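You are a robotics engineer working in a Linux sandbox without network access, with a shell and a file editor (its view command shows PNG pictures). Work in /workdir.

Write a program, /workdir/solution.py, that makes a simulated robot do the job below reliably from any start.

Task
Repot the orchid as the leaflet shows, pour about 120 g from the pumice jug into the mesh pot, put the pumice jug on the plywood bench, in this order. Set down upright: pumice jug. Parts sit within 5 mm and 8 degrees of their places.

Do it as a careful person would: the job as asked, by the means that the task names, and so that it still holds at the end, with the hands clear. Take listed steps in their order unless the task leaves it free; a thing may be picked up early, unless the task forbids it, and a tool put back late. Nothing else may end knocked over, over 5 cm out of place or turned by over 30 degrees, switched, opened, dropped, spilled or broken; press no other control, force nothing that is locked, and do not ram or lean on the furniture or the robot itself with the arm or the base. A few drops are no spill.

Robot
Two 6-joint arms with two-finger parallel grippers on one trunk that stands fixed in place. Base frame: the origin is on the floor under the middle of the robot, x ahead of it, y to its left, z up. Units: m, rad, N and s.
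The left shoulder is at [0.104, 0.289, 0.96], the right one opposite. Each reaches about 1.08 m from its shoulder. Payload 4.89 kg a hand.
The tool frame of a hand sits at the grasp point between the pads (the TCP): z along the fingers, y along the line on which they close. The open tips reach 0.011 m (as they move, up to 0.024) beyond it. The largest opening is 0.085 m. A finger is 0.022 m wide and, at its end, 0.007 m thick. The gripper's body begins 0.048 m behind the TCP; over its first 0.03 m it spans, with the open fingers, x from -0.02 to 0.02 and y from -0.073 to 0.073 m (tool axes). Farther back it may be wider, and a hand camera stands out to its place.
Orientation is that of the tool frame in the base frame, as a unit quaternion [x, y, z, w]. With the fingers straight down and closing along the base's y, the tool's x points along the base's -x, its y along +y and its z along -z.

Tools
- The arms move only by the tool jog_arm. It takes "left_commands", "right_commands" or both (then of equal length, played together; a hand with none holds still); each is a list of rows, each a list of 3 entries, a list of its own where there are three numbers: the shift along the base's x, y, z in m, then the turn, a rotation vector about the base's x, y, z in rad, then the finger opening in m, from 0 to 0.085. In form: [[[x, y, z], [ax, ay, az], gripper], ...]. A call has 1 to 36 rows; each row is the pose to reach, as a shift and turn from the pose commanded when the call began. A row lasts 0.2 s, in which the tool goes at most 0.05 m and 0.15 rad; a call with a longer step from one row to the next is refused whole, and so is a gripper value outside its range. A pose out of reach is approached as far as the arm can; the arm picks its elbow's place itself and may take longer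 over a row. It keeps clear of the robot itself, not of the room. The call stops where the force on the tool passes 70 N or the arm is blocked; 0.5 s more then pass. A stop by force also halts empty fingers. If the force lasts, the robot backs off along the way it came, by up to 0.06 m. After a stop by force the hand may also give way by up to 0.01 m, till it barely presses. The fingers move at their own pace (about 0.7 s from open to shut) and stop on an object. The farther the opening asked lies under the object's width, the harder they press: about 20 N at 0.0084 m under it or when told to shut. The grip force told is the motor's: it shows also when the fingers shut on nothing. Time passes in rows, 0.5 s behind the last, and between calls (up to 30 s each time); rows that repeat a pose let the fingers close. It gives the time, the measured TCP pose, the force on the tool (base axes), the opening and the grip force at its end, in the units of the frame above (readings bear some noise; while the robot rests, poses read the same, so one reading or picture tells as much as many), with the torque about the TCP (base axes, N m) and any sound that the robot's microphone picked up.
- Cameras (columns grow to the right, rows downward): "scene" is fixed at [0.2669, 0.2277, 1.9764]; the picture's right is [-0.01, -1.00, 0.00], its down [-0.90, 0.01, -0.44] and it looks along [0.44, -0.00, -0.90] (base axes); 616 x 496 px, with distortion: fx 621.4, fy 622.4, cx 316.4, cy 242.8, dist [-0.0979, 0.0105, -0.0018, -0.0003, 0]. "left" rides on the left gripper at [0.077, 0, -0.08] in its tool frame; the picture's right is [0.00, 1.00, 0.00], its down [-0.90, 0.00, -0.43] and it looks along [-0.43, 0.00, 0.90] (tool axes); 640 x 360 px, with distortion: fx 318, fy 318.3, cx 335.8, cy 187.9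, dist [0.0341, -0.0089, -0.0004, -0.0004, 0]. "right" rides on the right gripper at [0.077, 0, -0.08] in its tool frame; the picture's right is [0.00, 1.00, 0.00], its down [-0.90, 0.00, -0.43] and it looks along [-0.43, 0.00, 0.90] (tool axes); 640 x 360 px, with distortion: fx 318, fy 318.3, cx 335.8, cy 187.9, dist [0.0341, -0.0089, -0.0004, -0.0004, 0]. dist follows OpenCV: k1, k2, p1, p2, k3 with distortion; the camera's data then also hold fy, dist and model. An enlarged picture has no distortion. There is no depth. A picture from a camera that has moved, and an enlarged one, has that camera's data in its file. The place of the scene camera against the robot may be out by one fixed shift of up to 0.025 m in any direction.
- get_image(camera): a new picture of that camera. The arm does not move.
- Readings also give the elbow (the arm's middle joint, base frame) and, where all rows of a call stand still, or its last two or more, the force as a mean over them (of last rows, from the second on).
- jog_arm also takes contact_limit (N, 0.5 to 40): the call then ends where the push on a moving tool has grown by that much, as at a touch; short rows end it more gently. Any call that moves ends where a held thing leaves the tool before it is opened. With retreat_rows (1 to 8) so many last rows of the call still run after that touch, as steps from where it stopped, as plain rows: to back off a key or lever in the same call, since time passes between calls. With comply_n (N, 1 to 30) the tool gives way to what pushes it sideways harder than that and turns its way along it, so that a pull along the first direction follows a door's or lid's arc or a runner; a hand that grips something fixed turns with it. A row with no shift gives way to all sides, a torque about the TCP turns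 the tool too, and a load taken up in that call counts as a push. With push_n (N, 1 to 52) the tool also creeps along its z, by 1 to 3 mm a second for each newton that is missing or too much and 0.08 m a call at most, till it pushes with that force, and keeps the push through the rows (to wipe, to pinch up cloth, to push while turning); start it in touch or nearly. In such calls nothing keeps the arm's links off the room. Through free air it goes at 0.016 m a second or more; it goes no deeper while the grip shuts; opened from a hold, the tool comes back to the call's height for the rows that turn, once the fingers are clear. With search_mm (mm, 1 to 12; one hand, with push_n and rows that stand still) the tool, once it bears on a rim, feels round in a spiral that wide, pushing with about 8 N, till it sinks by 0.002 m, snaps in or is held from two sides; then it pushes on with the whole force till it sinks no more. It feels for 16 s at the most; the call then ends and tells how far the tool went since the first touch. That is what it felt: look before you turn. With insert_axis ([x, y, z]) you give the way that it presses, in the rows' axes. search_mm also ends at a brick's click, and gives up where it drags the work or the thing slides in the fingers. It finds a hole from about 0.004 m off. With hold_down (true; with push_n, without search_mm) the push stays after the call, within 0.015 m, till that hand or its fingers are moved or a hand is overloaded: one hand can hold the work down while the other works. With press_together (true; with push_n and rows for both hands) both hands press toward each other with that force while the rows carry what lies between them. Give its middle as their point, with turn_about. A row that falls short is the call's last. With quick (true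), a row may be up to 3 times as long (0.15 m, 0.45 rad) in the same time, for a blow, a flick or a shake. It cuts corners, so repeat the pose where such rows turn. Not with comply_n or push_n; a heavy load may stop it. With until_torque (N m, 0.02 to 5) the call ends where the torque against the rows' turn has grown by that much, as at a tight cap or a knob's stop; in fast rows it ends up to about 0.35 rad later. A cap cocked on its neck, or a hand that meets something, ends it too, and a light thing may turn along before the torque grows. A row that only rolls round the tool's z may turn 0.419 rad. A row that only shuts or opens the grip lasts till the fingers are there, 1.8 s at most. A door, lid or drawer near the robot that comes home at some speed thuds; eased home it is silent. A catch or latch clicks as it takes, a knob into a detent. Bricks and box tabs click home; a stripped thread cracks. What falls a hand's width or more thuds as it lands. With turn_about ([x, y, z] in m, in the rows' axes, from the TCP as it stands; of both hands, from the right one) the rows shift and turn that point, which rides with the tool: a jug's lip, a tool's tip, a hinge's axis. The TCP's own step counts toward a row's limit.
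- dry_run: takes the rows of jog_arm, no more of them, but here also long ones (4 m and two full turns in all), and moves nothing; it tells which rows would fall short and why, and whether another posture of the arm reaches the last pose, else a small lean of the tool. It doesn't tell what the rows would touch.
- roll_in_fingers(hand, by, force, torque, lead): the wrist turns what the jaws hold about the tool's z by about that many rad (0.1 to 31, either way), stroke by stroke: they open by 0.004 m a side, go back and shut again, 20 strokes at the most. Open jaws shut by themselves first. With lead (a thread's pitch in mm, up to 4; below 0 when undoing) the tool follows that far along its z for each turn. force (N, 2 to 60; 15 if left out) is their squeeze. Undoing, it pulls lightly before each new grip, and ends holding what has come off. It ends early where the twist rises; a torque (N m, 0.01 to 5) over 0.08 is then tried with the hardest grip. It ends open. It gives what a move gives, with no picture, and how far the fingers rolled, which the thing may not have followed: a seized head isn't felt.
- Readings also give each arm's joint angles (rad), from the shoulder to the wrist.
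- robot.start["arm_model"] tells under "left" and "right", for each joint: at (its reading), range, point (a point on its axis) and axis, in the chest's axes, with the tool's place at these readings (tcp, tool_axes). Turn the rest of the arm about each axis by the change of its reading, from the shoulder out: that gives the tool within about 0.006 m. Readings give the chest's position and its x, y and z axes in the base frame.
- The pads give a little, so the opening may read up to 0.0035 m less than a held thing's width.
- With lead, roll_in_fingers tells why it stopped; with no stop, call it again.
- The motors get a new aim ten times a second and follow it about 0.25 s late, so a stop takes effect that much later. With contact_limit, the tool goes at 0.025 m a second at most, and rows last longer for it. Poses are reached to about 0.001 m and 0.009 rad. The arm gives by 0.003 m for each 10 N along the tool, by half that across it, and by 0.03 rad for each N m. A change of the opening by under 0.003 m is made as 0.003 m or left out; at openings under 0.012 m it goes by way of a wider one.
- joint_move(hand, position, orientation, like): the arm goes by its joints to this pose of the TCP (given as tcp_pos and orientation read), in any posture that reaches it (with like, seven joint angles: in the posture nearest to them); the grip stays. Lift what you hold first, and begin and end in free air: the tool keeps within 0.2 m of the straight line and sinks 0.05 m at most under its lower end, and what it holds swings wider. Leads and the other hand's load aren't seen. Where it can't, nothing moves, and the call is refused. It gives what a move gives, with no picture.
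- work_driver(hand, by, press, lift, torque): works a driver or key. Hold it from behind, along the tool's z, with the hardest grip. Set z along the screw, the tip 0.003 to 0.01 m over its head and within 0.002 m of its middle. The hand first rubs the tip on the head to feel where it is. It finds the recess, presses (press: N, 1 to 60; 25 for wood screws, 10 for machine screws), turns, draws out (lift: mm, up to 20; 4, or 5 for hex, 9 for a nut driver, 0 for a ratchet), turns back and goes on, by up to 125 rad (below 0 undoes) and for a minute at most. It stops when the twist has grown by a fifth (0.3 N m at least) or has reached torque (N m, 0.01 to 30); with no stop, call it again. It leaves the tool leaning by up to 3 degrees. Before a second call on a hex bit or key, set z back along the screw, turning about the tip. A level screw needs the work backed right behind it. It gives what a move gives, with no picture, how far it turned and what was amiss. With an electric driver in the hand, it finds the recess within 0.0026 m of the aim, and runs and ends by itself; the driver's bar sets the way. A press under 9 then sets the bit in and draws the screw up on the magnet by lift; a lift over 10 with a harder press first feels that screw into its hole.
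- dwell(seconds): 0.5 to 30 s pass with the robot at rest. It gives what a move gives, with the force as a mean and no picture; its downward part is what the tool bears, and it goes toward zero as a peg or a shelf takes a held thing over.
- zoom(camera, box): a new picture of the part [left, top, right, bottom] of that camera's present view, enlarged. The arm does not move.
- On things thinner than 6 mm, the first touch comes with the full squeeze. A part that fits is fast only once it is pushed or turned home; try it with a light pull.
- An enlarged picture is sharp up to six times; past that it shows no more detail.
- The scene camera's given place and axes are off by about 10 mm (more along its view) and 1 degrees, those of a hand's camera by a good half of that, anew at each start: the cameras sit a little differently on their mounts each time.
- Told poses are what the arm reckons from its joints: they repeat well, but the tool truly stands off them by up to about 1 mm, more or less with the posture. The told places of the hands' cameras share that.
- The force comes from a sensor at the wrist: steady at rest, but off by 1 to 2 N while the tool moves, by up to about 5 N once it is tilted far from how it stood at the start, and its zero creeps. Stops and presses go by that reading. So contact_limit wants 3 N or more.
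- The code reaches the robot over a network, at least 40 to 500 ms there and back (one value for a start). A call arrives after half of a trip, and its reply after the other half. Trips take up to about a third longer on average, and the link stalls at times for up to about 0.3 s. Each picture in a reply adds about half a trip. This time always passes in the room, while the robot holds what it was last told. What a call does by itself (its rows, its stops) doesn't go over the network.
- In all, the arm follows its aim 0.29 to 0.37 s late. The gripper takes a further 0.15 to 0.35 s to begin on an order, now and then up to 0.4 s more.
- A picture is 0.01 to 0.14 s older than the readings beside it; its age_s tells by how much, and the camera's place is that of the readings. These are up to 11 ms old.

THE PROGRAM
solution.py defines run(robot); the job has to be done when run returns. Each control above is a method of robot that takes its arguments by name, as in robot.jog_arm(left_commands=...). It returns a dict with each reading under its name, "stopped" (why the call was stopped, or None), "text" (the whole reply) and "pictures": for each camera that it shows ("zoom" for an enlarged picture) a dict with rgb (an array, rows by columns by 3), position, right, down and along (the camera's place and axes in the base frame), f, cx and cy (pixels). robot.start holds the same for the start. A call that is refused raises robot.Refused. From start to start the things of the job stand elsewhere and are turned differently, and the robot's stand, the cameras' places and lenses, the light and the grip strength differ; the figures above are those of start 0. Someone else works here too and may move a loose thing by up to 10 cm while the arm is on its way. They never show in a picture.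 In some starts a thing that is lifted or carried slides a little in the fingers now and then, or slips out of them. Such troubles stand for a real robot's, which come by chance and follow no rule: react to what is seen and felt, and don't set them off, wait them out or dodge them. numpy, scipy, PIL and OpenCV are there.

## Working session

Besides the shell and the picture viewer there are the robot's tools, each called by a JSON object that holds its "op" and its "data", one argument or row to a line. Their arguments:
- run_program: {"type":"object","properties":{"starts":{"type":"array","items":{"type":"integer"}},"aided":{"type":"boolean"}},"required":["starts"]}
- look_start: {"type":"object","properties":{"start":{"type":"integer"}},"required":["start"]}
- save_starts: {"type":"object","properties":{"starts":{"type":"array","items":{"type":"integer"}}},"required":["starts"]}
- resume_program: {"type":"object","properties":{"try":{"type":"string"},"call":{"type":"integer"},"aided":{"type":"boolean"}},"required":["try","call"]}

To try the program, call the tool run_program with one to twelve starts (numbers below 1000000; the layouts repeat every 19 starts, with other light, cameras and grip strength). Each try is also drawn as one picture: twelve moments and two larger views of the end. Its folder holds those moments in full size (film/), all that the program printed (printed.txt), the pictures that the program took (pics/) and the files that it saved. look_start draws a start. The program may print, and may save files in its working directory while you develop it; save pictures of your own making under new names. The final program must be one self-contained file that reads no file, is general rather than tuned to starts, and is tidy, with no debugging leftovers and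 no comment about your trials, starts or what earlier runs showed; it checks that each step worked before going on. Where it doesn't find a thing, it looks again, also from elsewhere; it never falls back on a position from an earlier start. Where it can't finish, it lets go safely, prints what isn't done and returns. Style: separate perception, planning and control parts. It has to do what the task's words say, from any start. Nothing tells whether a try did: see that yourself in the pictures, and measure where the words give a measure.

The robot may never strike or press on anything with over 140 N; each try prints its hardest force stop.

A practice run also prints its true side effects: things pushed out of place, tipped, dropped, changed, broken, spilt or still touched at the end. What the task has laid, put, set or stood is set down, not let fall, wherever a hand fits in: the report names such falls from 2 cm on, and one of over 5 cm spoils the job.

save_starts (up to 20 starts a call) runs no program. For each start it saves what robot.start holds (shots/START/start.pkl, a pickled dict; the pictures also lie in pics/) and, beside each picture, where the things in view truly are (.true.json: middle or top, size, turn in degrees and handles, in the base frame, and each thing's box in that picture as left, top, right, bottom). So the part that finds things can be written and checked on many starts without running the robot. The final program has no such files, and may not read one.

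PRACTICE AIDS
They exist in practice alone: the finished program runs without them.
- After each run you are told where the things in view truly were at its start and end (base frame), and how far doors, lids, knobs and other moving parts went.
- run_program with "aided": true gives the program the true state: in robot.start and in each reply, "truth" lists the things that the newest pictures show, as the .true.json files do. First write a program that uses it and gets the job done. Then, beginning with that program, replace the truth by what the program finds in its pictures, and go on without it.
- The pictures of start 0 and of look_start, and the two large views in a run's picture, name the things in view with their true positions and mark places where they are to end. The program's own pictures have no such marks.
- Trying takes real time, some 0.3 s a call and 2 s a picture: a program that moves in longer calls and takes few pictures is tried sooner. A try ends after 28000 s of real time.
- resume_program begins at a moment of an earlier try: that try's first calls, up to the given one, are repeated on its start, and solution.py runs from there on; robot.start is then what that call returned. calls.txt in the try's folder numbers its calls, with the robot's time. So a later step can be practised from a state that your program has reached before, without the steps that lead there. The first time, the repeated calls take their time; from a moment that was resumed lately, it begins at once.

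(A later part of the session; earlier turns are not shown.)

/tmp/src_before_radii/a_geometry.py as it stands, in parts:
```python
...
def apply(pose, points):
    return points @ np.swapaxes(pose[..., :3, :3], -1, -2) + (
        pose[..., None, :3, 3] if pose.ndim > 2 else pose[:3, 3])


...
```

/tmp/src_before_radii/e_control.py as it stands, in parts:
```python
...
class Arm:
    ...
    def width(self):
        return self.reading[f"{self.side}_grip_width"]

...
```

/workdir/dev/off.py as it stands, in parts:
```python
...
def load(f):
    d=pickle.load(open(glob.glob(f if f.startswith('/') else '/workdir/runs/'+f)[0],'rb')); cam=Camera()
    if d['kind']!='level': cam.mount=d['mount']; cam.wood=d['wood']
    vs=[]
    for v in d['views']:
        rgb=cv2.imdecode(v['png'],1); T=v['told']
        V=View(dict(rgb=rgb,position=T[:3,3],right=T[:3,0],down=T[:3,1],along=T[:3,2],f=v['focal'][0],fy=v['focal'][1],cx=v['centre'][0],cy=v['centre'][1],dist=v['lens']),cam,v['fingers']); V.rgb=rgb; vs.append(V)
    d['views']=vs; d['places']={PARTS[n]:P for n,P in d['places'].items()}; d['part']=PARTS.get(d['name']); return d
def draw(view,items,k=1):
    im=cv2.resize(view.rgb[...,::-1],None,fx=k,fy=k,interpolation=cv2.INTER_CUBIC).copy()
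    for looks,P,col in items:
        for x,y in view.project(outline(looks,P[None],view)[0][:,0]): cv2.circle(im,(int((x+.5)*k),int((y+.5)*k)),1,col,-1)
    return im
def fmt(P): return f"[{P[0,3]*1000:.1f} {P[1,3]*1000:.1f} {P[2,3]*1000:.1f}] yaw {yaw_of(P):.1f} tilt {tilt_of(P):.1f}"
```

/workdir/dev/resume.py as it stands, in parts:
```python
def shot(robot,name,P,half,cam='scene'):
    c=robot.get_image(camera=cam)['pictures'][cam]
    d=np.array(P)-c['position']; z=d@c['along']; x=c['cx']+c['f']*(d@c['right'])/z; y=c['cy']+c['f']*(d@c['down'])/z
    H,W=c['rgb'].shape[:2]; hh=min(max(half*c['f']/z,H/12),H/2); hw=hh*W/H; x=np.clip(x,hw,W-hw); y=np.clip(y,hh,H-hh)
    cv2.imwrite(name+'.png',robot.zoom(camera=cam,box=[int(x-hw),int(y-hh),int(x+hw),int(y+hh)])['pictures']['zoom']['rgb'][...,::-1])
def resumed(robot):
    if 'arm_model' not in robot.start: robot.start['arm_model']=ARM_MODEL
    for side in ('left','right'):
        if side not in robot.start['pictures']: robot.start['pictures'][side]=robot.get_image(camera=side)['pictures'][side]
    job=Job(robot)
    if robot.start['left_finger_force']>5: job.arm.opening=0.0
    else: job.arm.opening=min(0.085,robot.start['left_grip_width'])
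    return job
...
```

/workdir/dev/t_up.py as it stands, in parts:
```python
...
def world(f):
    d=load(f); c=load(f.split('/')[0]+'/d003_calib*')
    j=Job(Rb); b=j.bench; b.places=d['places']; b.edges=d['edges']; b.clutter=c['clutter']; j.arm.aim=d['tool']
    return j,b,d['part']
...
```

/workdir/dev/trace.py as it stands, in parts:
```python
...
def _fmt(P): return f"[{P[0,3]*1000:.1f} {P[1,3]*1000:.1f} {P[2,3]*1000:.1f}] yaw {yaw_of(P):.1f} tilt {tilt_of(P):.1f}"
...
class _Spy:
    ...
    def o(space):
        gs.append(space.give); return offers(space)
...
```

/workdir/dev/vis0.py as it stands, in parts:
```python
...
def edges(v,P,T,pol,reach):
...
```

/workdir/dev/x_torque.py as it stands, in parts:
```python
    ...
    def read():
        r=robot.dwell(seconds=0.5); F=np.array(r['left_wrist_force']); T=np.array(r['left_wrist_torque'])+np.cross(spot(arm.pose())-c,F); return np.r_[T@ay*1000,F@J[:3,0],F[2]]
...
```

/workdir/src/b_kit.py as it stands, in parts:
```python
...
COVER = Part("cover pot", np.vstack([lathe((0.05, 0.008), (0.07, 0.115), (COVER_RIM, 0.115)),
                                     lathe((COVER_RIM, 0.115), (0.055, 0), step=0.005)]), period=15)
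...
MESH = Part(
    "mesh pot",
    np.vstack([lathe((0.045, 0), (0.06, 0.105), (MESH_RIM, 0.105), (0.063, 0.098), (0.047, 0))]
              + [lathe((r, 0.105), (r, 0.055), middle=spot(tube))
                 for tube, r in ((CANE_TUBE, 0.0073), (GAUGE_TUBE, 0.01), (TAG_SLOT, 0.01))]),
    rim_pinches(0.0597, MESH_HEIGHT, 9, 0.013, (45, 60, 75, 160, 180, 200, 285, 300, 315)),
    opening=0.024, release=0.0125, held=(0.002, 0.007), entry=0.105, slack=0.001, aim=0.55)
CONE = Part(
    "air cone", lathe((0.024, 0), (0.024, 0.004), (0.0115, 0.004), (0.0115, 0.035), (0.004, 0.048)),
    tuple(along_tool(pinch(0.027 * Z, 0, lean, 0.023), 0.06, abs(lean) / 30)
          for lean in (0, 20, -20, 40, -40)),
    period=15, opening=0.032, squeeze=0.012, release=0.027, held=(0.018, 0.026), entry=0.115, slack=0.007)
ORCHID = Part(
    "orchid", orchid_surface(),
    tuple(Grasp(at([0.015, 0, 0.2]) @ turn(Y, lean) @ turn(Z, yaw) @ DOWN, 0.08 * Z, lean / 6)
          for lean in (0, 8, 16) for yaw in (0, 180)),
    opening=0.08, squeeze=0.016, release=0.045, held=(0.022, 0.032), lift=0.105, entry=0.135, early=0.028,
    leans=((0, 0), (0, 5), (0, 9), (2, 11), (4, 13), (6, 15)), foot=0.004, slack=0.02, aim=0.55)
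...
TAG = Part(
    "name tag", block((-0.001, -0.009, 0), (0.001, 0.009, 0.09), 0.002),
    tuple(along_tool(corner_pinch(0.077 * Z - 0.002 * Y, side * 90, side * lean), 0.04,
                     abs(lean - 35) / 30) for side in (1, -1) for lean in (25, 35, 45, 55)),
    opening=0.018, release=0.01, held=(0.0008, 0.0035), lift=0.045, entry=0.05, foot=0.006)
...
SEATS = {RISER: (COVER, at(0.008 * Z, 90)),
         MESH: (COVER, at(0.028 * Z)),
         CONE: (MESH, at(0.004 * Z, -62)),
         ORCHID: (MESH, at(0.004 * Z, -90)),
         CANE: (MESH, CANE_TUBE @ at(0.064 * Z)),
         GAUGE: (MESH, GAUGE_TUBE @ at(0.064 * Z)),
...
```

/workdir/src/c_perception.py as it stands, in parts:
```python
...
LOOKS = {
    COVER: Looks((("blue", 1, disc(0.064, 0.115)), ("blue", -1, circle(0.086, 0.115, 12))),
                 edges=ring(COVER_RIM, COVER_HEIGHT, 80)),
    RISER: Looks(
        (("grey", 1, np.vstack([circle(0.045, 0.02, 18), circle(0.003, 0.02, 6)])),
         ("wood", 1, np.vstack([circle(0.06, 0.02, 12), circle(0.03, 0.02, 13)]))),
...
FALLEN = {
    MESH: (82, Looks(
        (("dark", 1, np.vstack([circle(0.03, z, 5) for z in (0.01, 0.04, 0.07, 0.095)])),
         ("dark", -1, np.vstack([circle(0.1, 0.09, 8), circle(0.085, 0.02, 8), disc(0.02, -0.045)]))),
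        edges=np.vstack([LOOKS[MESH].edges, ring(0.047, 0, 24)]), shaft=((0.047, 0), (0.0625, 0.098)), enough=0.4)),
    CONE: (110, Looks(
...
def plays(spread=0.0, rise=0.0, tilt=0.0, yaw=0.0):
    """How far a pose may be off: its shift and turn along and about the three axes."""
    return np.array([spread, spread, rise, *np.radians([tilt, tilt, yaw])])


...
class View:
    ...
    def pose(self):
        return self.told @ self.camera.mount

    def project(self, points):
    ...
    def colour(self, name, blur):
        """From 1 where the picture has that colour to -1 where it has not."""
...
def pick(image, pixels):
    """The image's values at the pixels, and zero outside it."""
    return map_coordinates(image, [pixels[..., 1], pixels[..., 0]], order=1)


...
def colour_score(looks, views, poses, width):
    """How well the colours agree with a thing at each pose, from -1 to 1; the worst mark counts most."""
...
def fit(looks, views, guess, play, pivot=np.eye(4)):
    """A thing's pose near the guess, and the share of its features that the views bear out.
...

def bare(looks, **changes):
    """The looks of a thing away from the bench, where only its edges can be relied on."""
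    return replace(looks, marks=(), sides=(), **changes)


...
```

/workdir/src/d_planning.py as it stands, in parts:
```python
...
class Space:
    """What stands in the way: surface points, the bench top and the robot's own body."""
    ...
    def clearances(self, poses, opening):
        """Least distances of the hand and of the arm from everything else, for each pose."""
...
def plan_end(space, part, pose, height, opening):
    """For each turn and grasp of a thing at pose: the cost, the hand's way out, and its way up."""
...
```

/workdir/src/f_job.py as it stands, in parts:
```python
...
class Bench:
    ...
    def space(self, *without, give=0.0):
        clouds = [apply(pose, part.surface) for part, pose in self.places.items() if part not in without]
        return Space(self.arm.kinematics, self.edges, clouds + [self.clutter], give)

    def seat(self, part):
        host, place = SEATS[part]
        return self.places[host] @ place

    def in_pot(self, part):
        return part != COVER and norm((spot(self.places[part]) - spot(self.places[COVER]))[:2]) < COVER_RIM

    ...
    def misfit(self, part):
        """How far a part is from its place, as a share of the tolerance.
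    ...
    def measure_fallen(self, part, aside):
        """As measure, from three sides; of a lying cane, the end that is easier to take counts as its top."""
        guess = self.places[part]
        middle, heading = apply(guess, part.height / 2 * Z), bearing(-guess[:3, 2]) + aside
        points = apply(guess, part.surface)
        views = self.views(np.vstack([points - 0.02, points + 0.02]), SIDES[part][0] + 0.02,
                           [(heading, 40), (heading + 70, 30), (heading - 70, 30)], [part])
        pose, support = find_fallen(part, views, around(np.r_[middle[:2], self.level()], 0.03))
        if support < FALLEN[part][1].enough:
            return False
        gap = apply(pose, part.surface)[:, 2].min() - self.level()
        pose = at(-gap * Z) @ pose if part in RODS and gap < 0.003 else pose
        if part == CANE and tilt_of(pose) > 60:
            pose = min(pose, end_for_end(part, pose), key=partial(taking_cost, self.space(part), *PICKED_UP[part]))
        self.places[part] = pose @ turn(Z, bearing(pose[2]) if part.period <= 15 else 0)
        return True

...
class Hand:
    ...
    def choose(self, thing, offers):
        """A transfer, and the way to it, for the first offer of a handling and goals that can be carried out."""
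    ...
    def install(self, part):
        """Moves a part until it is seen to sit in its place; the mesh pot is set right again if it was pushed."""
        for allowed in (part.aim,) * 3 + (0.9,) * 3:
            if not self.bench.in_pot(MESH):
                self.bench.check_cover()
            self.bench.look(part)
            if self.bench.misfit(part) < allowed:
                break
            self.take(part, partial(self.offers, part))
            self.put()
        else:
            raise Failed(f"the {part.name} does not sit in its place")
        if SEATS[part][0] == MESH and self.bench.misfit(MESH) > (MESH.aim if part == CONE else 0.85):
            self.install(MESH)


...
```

{"op": "resume_program", "data": {
  "try": "078_start274",
  "call": 122
}}

```text
start 274: the program ran to its end; ended at 571 s after 48 calls; force stops 0; side effects: none; picture: runs/081_start274/film.png
truly, at the start (base frame, m): pot riser middle [0.501, 0.01, 0.75], turned -35.0 degrees; mesh pot middle [0.708, -0.066, 0.793], turned 175.0 degrees; air cone middle [0.483, 0.226, 0.764], turned -15.0 degrees; potbound orchid middle [0.763, 0.454, 0.869], turned -80.0 degrees; green cane middle [0.538, 0.398, 0.846], turned -90.0 degrees; water level gauge middle [0.535, 0.351, 0.791], turned -90.0 degrees; yellow name tag middle [0.536, 0.301, 0.791], turned -90.0 degrees; pumice jug middle [0.694, 0.069, 0.803], turned -1.0 degrees; plywood bench top [0.76, -0.129, 0.74], turned -90.0 degrees; glazed cover pot middle [0.68, 0.211, 0.798], turned -90.0 degrees
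truly, at the end (base frame, m): mesh pot middle [0.68, 0.214, 0.821], turned -91.0 degrees; air cone middle [0.68, 0.213, 0.796], turned -17.0 degrees; potbound orchid middle [0.681, 0.217, 0.902], turned -93.0 degrees; green cane middle [0.538, 0.398, 0.846], turned -90.0 degrees; water level gauge middle [0.535, 0.351, 0.791], turned -90.0 degrees; yellow name tag middle [0.536, 0.301, 0.791], turned -90.0 degrees; pumice jug middle [0.694, 0.069, 0.803], turned -1.0 degrees; plywood bench top [0.76, -0.129, 0.74], turned -90.0 degrees; glazed cover pot middle [0.68, 0.212, 0.798], turned -90.0 degrees; yellow riser middle [0.55, -0.36, 0.792], turned -90.0 degrees; blue riser middle [0.55, -0.308, 0.799], turned -90.0 degrees; green riser middle [0.55, -0.256, 0.807], turned -90.0 degrees; outgrown clear pot middle [0.764, 0.45, 0.776], turned -80.0 degrees
```

```bash
cd /workdir; cut -c1-150 $(ls -d runs/* | tail -1)/log.txt | sed 's/  */ /g' | grep -v lowered
```

```text
 435 look mesh pot [684.4 215.0 768.3] yaw 1.8 tilt 0.1 su 0.82 0.86 0.85 SEAT [ 3.4 0.8 -0.5] 1.8 1.01 False
 453 took mesh pot w 0.0053 F 36.5 tool [624.5 199.1 888.1] yaw 106.6 tilt 148.9
 474 look mesh pot [684.1 215.5 768.4] yaw 0.1 tilt 0.0 su 0.81 0.81 0.82 SEAT [ 3.1 1.4 -0.3] 0.1 0.69 False
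 492 took mesh pot w 0.0053 F 37.5 tool [622.5 203.4 885.9] yaw 100.9 tilt 134.3
 514 look mesh pot [682.4 216.6 768.1] yaw 0.8 tilt 0.0 su 0.84 0.84 0.83 SEAT [ 1.5 2.4 -0.7] 0.8 0.71 False
 534 took mesh pot w 0.0053 F 37.2 tool [732.3 179.6 888.0] yaw -129.3 tilt 148.7
 558 look mesh pot [682.1 216.2 767.8] yaw -0.9 tilt 0.2 su 0.77 0.78 0.78 SEAT [ 1.1 2. -0.9] -0.9 0.64 False
 570 look orchid [682.3 214.7 773.7] yaw -92.3 tilt 0.2 su 0.81 0.81 0.81 0.63 SEAT [1.7 0.4 1.1] -1.4 0.42 True
```

```bash
cd /workdir; sed -i 's/opening=0.024, release=0.0125, held=(0.002, 0.007)/opening=0.024, release=0.016, held=(0.002, 0.007)/' src/b_kit.py; python3 - <<'E'
p='src/f_job.py'; s=open(p).read()
s=s.replace('''        if SEATS[part][0] == MESH and self.bench.misfit(MESH) > (MESH.aim if part == CONE else 0.85):
            self.install(MESH)
''','''        mesh = replace(MESH, aim=0.8) if self.bench.in_pot(ORCHID) else MESH     # planted, it is harder to set
        if SEATS[part][0] == MESH and self.bench.misfit(MESH) > mesh.aim:
            self.install(mesh)
''')
s=s.replace('''        if support < FALLEN[part][1].enough:
            return False
''','''        if not credible(FALLEN[part][1], views, pose, support):
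            return False
''')
open(p,'w').write(s)
p='src/c_perception.py'; s=open(p).read()
s=s.replace('''def bare(looks, **changes):''','''def credible(looks, views, pose, support):
    """Whether a fallen thing is really there: its edges fit, it is in view, and it has its colour."""
    shown = np.mean([pick(view.clear, view.project(apply(pose, looks.edges[:, 0]))) for view in views])
    return support > looks.enough and shown > 0.75 and colour_score(looks, views, pose[None], 0.001)[0] > -0.15


def bare(looks, **changes):''')
open(p,'w').write(s)
E
awk '$2>1345 && $2<1392' runs/078_start274/calls.txt | tr '\n' ';'; echo; awk '$2>1545 && $2<1595' runs/078_start274/calls.txt | tr '\n' ';'; echo;  awk '$2>1898 && $2<1925' runs/078_start274/calls.txt | tr '\n' ';'
cat > dev/x_peek.py <<'E'
def run(robot):
    job=resumed(robot); a=job.arm; T=a.pose(); print(_fmt(T),a.width(),robot.start['stopped'],robot.start['left_wrist_force'])
    r=robot.get_image(camera='left'); print([t for t in r.get('truth') or [] if t['name'] in('yellow name tag','mesh pot')])
    cv2.imwrite('hand.png',r['pictures']['left']['rgb'][...,::-1])
    shot(robot,'side',apply(T,0.05*Z),0.09,'right')
E
./build.sh trace resume x_peek
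```

```text
398 1348.5 s jog_arm;399 1349.0 s zoom;400 1353.0 s jog_arm;401 1355.1 s jog_arm;402 1357.7 s jog_arm;403 1364.3 s jog_arm;404 1365.9 s jog_arm;405 1367.3 s jog_arm;406 1369.4 s jog_arm;407 1370.8 s jog_arm;408 1372.8 s jog_arm;409 1375.9 s jog_arm;410 1379.7 s jog_arm;411 1382.3 s jog_arm;412 1382.6 s zoom;413 1388.4 s jog_arm;414 1388.7 s zoom;
450 1560.3 s jog_arm;451 1560.7 s zoom;452 1564.8 s jog_arm;453 1567.0 s jog_arm;454 1569.7 s jog_arm;455 1572.3 s jog_arm;456 1585.5 s jog_arm;457 1587.2 s jog_arm;458 1589.2 s jog_arm;459 1592.7 s jog_arm;
533 1898.2 s jog_arm;534 1898.5 s zoom;535 1909.9 s jog_arm;536 1910.3 s zoom;537 1914.5 s jog_arm;538 1916.7 s jog_arm;539 1919.1 s jog_arm;540 1921.6 s jog_arm;541 1924.8 s jog_arm;
```

{"op": "resume_program", "data": {
  "try": "078_start274",
  "call": 404,
  "aided": true
}}

```text
start 274: the program ran to its end; ended at 1360 s after 5 calls; force stops 0; side effects: none; picture: runs/082_start274/film.png
truly, at the start (base frame, m): pot riser middle [0.501, 0.01, 0.75], turned -35.0 degrees; mesh pot middle [0.708, -0.066, 0.793], turned 175.0 degrees; air cone middle [0.483, 0.226, 0.764], turned -15.0 degrees; potbound orchid middle [0.763, 0.454, 0.869], turned -80.0 degrees; green cane middle [0.538, 0.398, 0.846], turned -90.0 degrees; water level gauge middle [0.535, 0.351, 0.791], turned -90.0 degrees; yellow name tag middle [0.536, 0.301, 0.791], turned -90.0 degrees; pumice jug middle [0.694, 0.069, 0.803], turned -1.0 degrees; plywood bench top [0.76, -0.129, 0.74], turned -90.0 degrees; glazed cover pot middle [0.68, 0.211, 0.798], turned -90.0 degrees
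truly, at the end (base frame, m): pot riser middle [0.677, 0.223, 0.758], turned -34.0 degrees; mesh pot middle [0.683, 0.216, 0.821], turned -89.0 degrees; potbound orchid middle [0.686, 0.222, 0.902], turned -98.0 degrees; green cane middle [0.786, 0.29, 0.744], turned 1.0 degrees; water level gauge middle [0.535, 0.351, 0.791], turned -90.0 degrees; yellow name tag middle [0.536, 0.301, 0.791], turned -90.0 degrees; pumice jug middle [0.694, 0.069, 0.803], turned -1.0 degrees; plywood bench top [0.76, -0.129, 0.74], turned -90.0 degrees; glazed cover pot middle [0.678, 0.22, 0.798], turned -97.0 degrees; outgrown clear pot middle [0.764, 0.45, 0.776], turned -80.0 degrees; leaflet middle [0.963, 0.161, 0.873], turned -82.0 degrees; blue riser middle [0.55, -0.308, 0.799], turned -90.0 degrees; green riser middle [0.55, -0.256, 0.807], turned -90.0 degrees
[639.8 247.5 986.2] yaw -150.8 tilt 145.3 0.0 None [-1.4, 0.5, 1.6]
[{'name': 'mesh pot', 'centre': [0.683, 0.216, 0.821], 'size': [0.126, 0.123, 0.105], 'yaw': -89.0, 'tilt': 0, 'foot_top_z': [0.768, 0.873]}, {'name': 'yellow name tag', 'centre': [0.536, 0.301, 0.791], 'size': [0.018, 0.002, 0.09], 'yaw': -90.0, 'tilt': 1, 'foot_top_z': [0.746, 0.836]}]
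```

```bash
cd /workdir; r=$(ls -d runs/* | tail -1); python3 -c "
import cv2,numpy as np
cv2.imwrite('dev/o.png',np.hstack([cv2.imread('$r/'+n+'.png') for n in ('hand','side')]))"
```

```text
Traceback (most recent call last):
  File "<string>", line 3, in <module>
    cv2.imwrite('dev/o.png',np.hstack([cv2.imread('runs/082_start274/'+n+'.png') for n in ('hand','side')]))
                            ~~~~~~~~~^^^^^^^^^^^^^^^^^^^^^^^^^^^^^^^^^^^^^^^^^^^^^^^^^^^^^^^^^^^^^^^^^^^^^^
ValueError: all the input array dimensions except for the concatenation axis must match exactly, but along dimension 0, the array at index 0 has size 360 and the array at index 1 has size 358
```

View /workdir/dev/o.png

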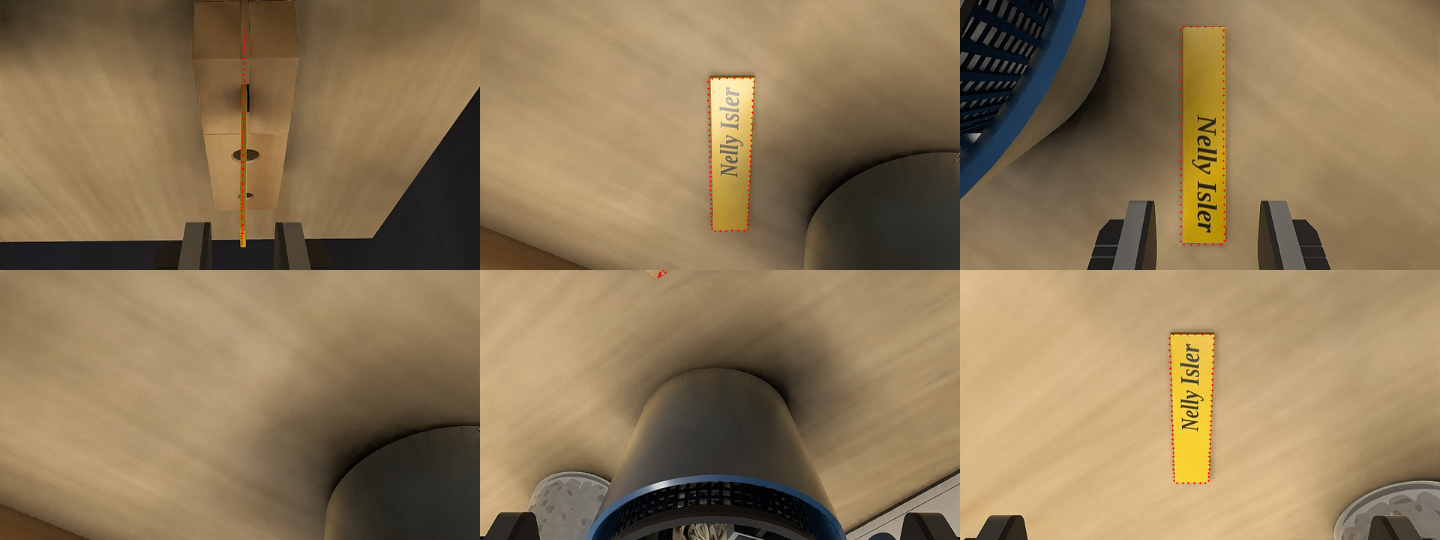

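```bash
cd /workdir/dev; cat > t_cone.py <<'E'
from off import *
for n in ('d077','d082','d085','d088','d094'):
    d=load('078_start274/'+n+'*'); P=d['places'][MESH]; C=d['places'][COVER]
    M,su=fit(bare(LOOKS[MESH]),d['views'],P,plays(0.004,0.001,0,4)); K,sc=fit(bare(LOOKS[COVER]),d['views'],C,plays(0.004,0.001))
    print(n,d['kind'],d['name'],'belief',fmt(P),'seen',fmt(M),round(su,2),'cover',fmt(K),round(sc,2))
d=load('078_start274/d077*'); e=load('078_start274/d079*')
ims=[draw(v,[(LOOKS[MESH],d['places'][MESH],(0,0,255))]) for v in d['views']]
cv2.imwrite('o.png',np.hstack([cv2.resize(i,(640,360)) for i in ims]))
from t_up import world
j,b,part=world('078_start274/d078*')
for give in (0,0.004):
    sp=b.space(TAG,give=give); print(give,'take',plan_end(sp,TAG,b.places[TAG],TAG.lift,TAG.opening)[0].round(1),'put',plan_end(sp,TAG,b.seat(TAG),TAG.entry,TAG.release)[0].round(1))
plan,way=j.hand.choose(TAG,partial(j.hand.offers,TAG))
for p in b.places:
    if p!=TAG:
        s=Space(j.arm.kinematics,np.array([0.3,2,0]),[apply(b.places[p],p.surface)]); print(p.name,[(s.clearances(x,o).min(1)*1000).round().tolist() for x,o in ((plan.approach,0.018),(plan.entry,0.003),(plan.retreat,0.01))])
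E
python3 t_cone.py
```

```text
d077 look gauge belief [680.8 215.2 769.0] yaw 0.5 tilt 0.0 seen [680.8 215.2 769.0] yaw 0.4 tilt 0.0 0.7 cover [683.8 220.3 741.8] yaw 0.0 tilt 0.0 0.45
d082 survey all belief [680.8 215.2 769.0] yaw 0.5 tilt 0.0 seen [680.3 216.8 768.8] yaw -1.5 tilt 0.0 0.58 cover [681.4 216.7 740.5] yaw 0.0 tilt 0.0 0.34
d085 look name tag belief [680.8 215.2 769.0] yaw 0.5 tilt 0.0 seen [680.8 215.2 769.0] yaw 0.5 tilt 0.0 0.0 cover [680.7 215.9 740.3] yaw 0.0 tilt 0.0 0.7
d088 near name tag belief [680.8 215.2 769.0] yaw 0.5 tilt 0.0 seen [680.8 215.2 769.0] yaw 0.5 tilt 0.0 0.0 cover [681.0 214.1 740.7] yaw 0.0 tilt 0.0 0.0
d094 survey all belief [680.8 215.2 769.0] yaw 0.5 tilt 0.0 seen [680.5 217.0 769.0] yaw -1.4 tilt 0.0 0.59 cover [682.3 217.1 740.8] yaw 0.0 tilt 0.0 0.34
0 take [[0.  3.3 inf inf 0.  0.  0.8 inf]] put [[inf inf inf inf inf inf inf inf]]
0.004 take [[0.  3.3 inf inf 0.  0.  0.7 inf]] put [[5.5 5.3 5.3 5.6 5.5 5.3 5.3 5.6]]
cover pot [[24.0, 27.0], [30.0, 30.0], [30.0, 30.0]]
riser [[30.0, 27.0], [30.0, 30.0], [30.0, 30.0]]
mesh pot [[18.0, 27.0], [30.0, 30.0], [30.0, 30.0]]
orchid [[30.0, 27.0], [-1.0, 30.0], [-1.0, 30.0]]
old pot [[30.0, 27.0], [30.0, 30.0], [30.0, 30.0]]
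pumice jug [[30.0, 27.0], [30.0, 30.0], [30.0, 30.0]]
air cone [[30.0, 27.0], [30.0, 30.0], [30.0, 30.0]]
cane [[30.0, 27.0], [30.0, 30.0], [30.0, 30.0]]
gauge [[30.0, 27.0], [30.0, 30.0], [30.0, 30.0]]
holder [[30.0, 27.0], [30.0, 30.0], [30.0, 30.0]]
```

View /workdir/dev/o.png

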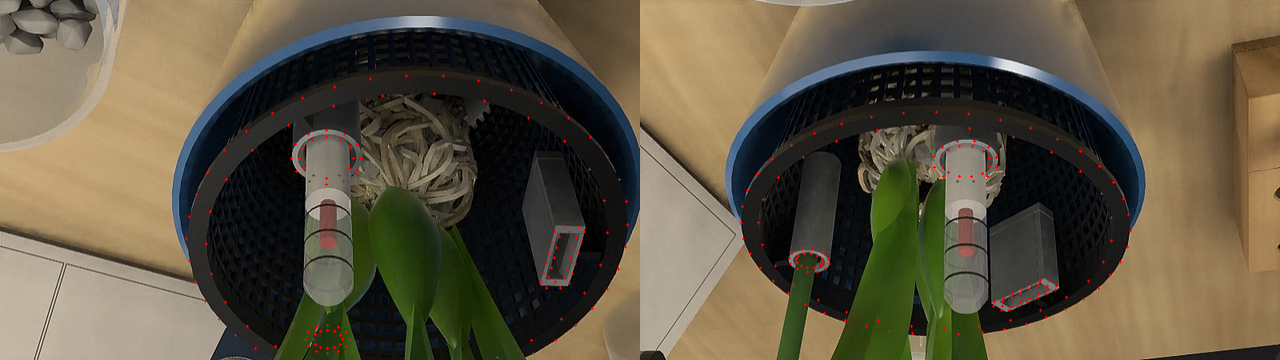

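```bash
cd /workdir; cat build.sh; wc -l src/*; awk 'length>120{print FILENAME": "FNR}' src/*.py; ls dev | head -80
```

```text
#!/bin/bash
cd /workdir; cat src/[a-f]_*.py > solution.py
for f in "$@"; do grep -v "^from lay\|^sys.path" dev/$f.py >> solution.py; done
python3 -c "import ast;ast.parse(open('/workdir/solution.py').read())"
  140 src/a_geometry.py
  198 src/b_kit.py
  536 src/c_perception.py
  404 src/d_planning.py
   74 src/e_control.py
  536 src/f_job.py
 1888 total
aided.py
ba0.py
ba1.py
cal.pkl
dat.py
e1.py
e10.py
e11.py
e12.py
e13.py
e14.py
e15.py
e16.py
e2.py
e3.py
e4.py
e5.py
e6.py
e7.py
e8.py
e9.py
gauge0.py
lay.py
lib0.py
lib1.py
logs.py
ls.sh
meas.py
mkstate.py
mkworlds.py
mont.py
o.png
off.py
orch1.py
orch2.py
orch3.py
orch4.py
pt.py
pushcover.py
r237.py
resume.py
sim.py
state.py
sum.sh
t1.py
t2.py
t5.py
t_207.py
t_230.py
t_237.py
t_al.py
t_all.py
t_bench.py
t_cal.py
t_cone.py
t_cone2.py
t_cov.py
t_cover.py
t_cur.py
t_dbg.py
t_dbg2.py
t_dbg3.py
t_dbg4.py
t_fall.py
t_ff.py
t_g.py
t_hand.py
t_jug.py
t_kin.py
t_l.py
t_l2.py
t_look.py
t_m.py
t_moved.py
t_ms.py
t_orc.py
t_pg.py
t_plan.py
t_pour.py
t_ris.py
```

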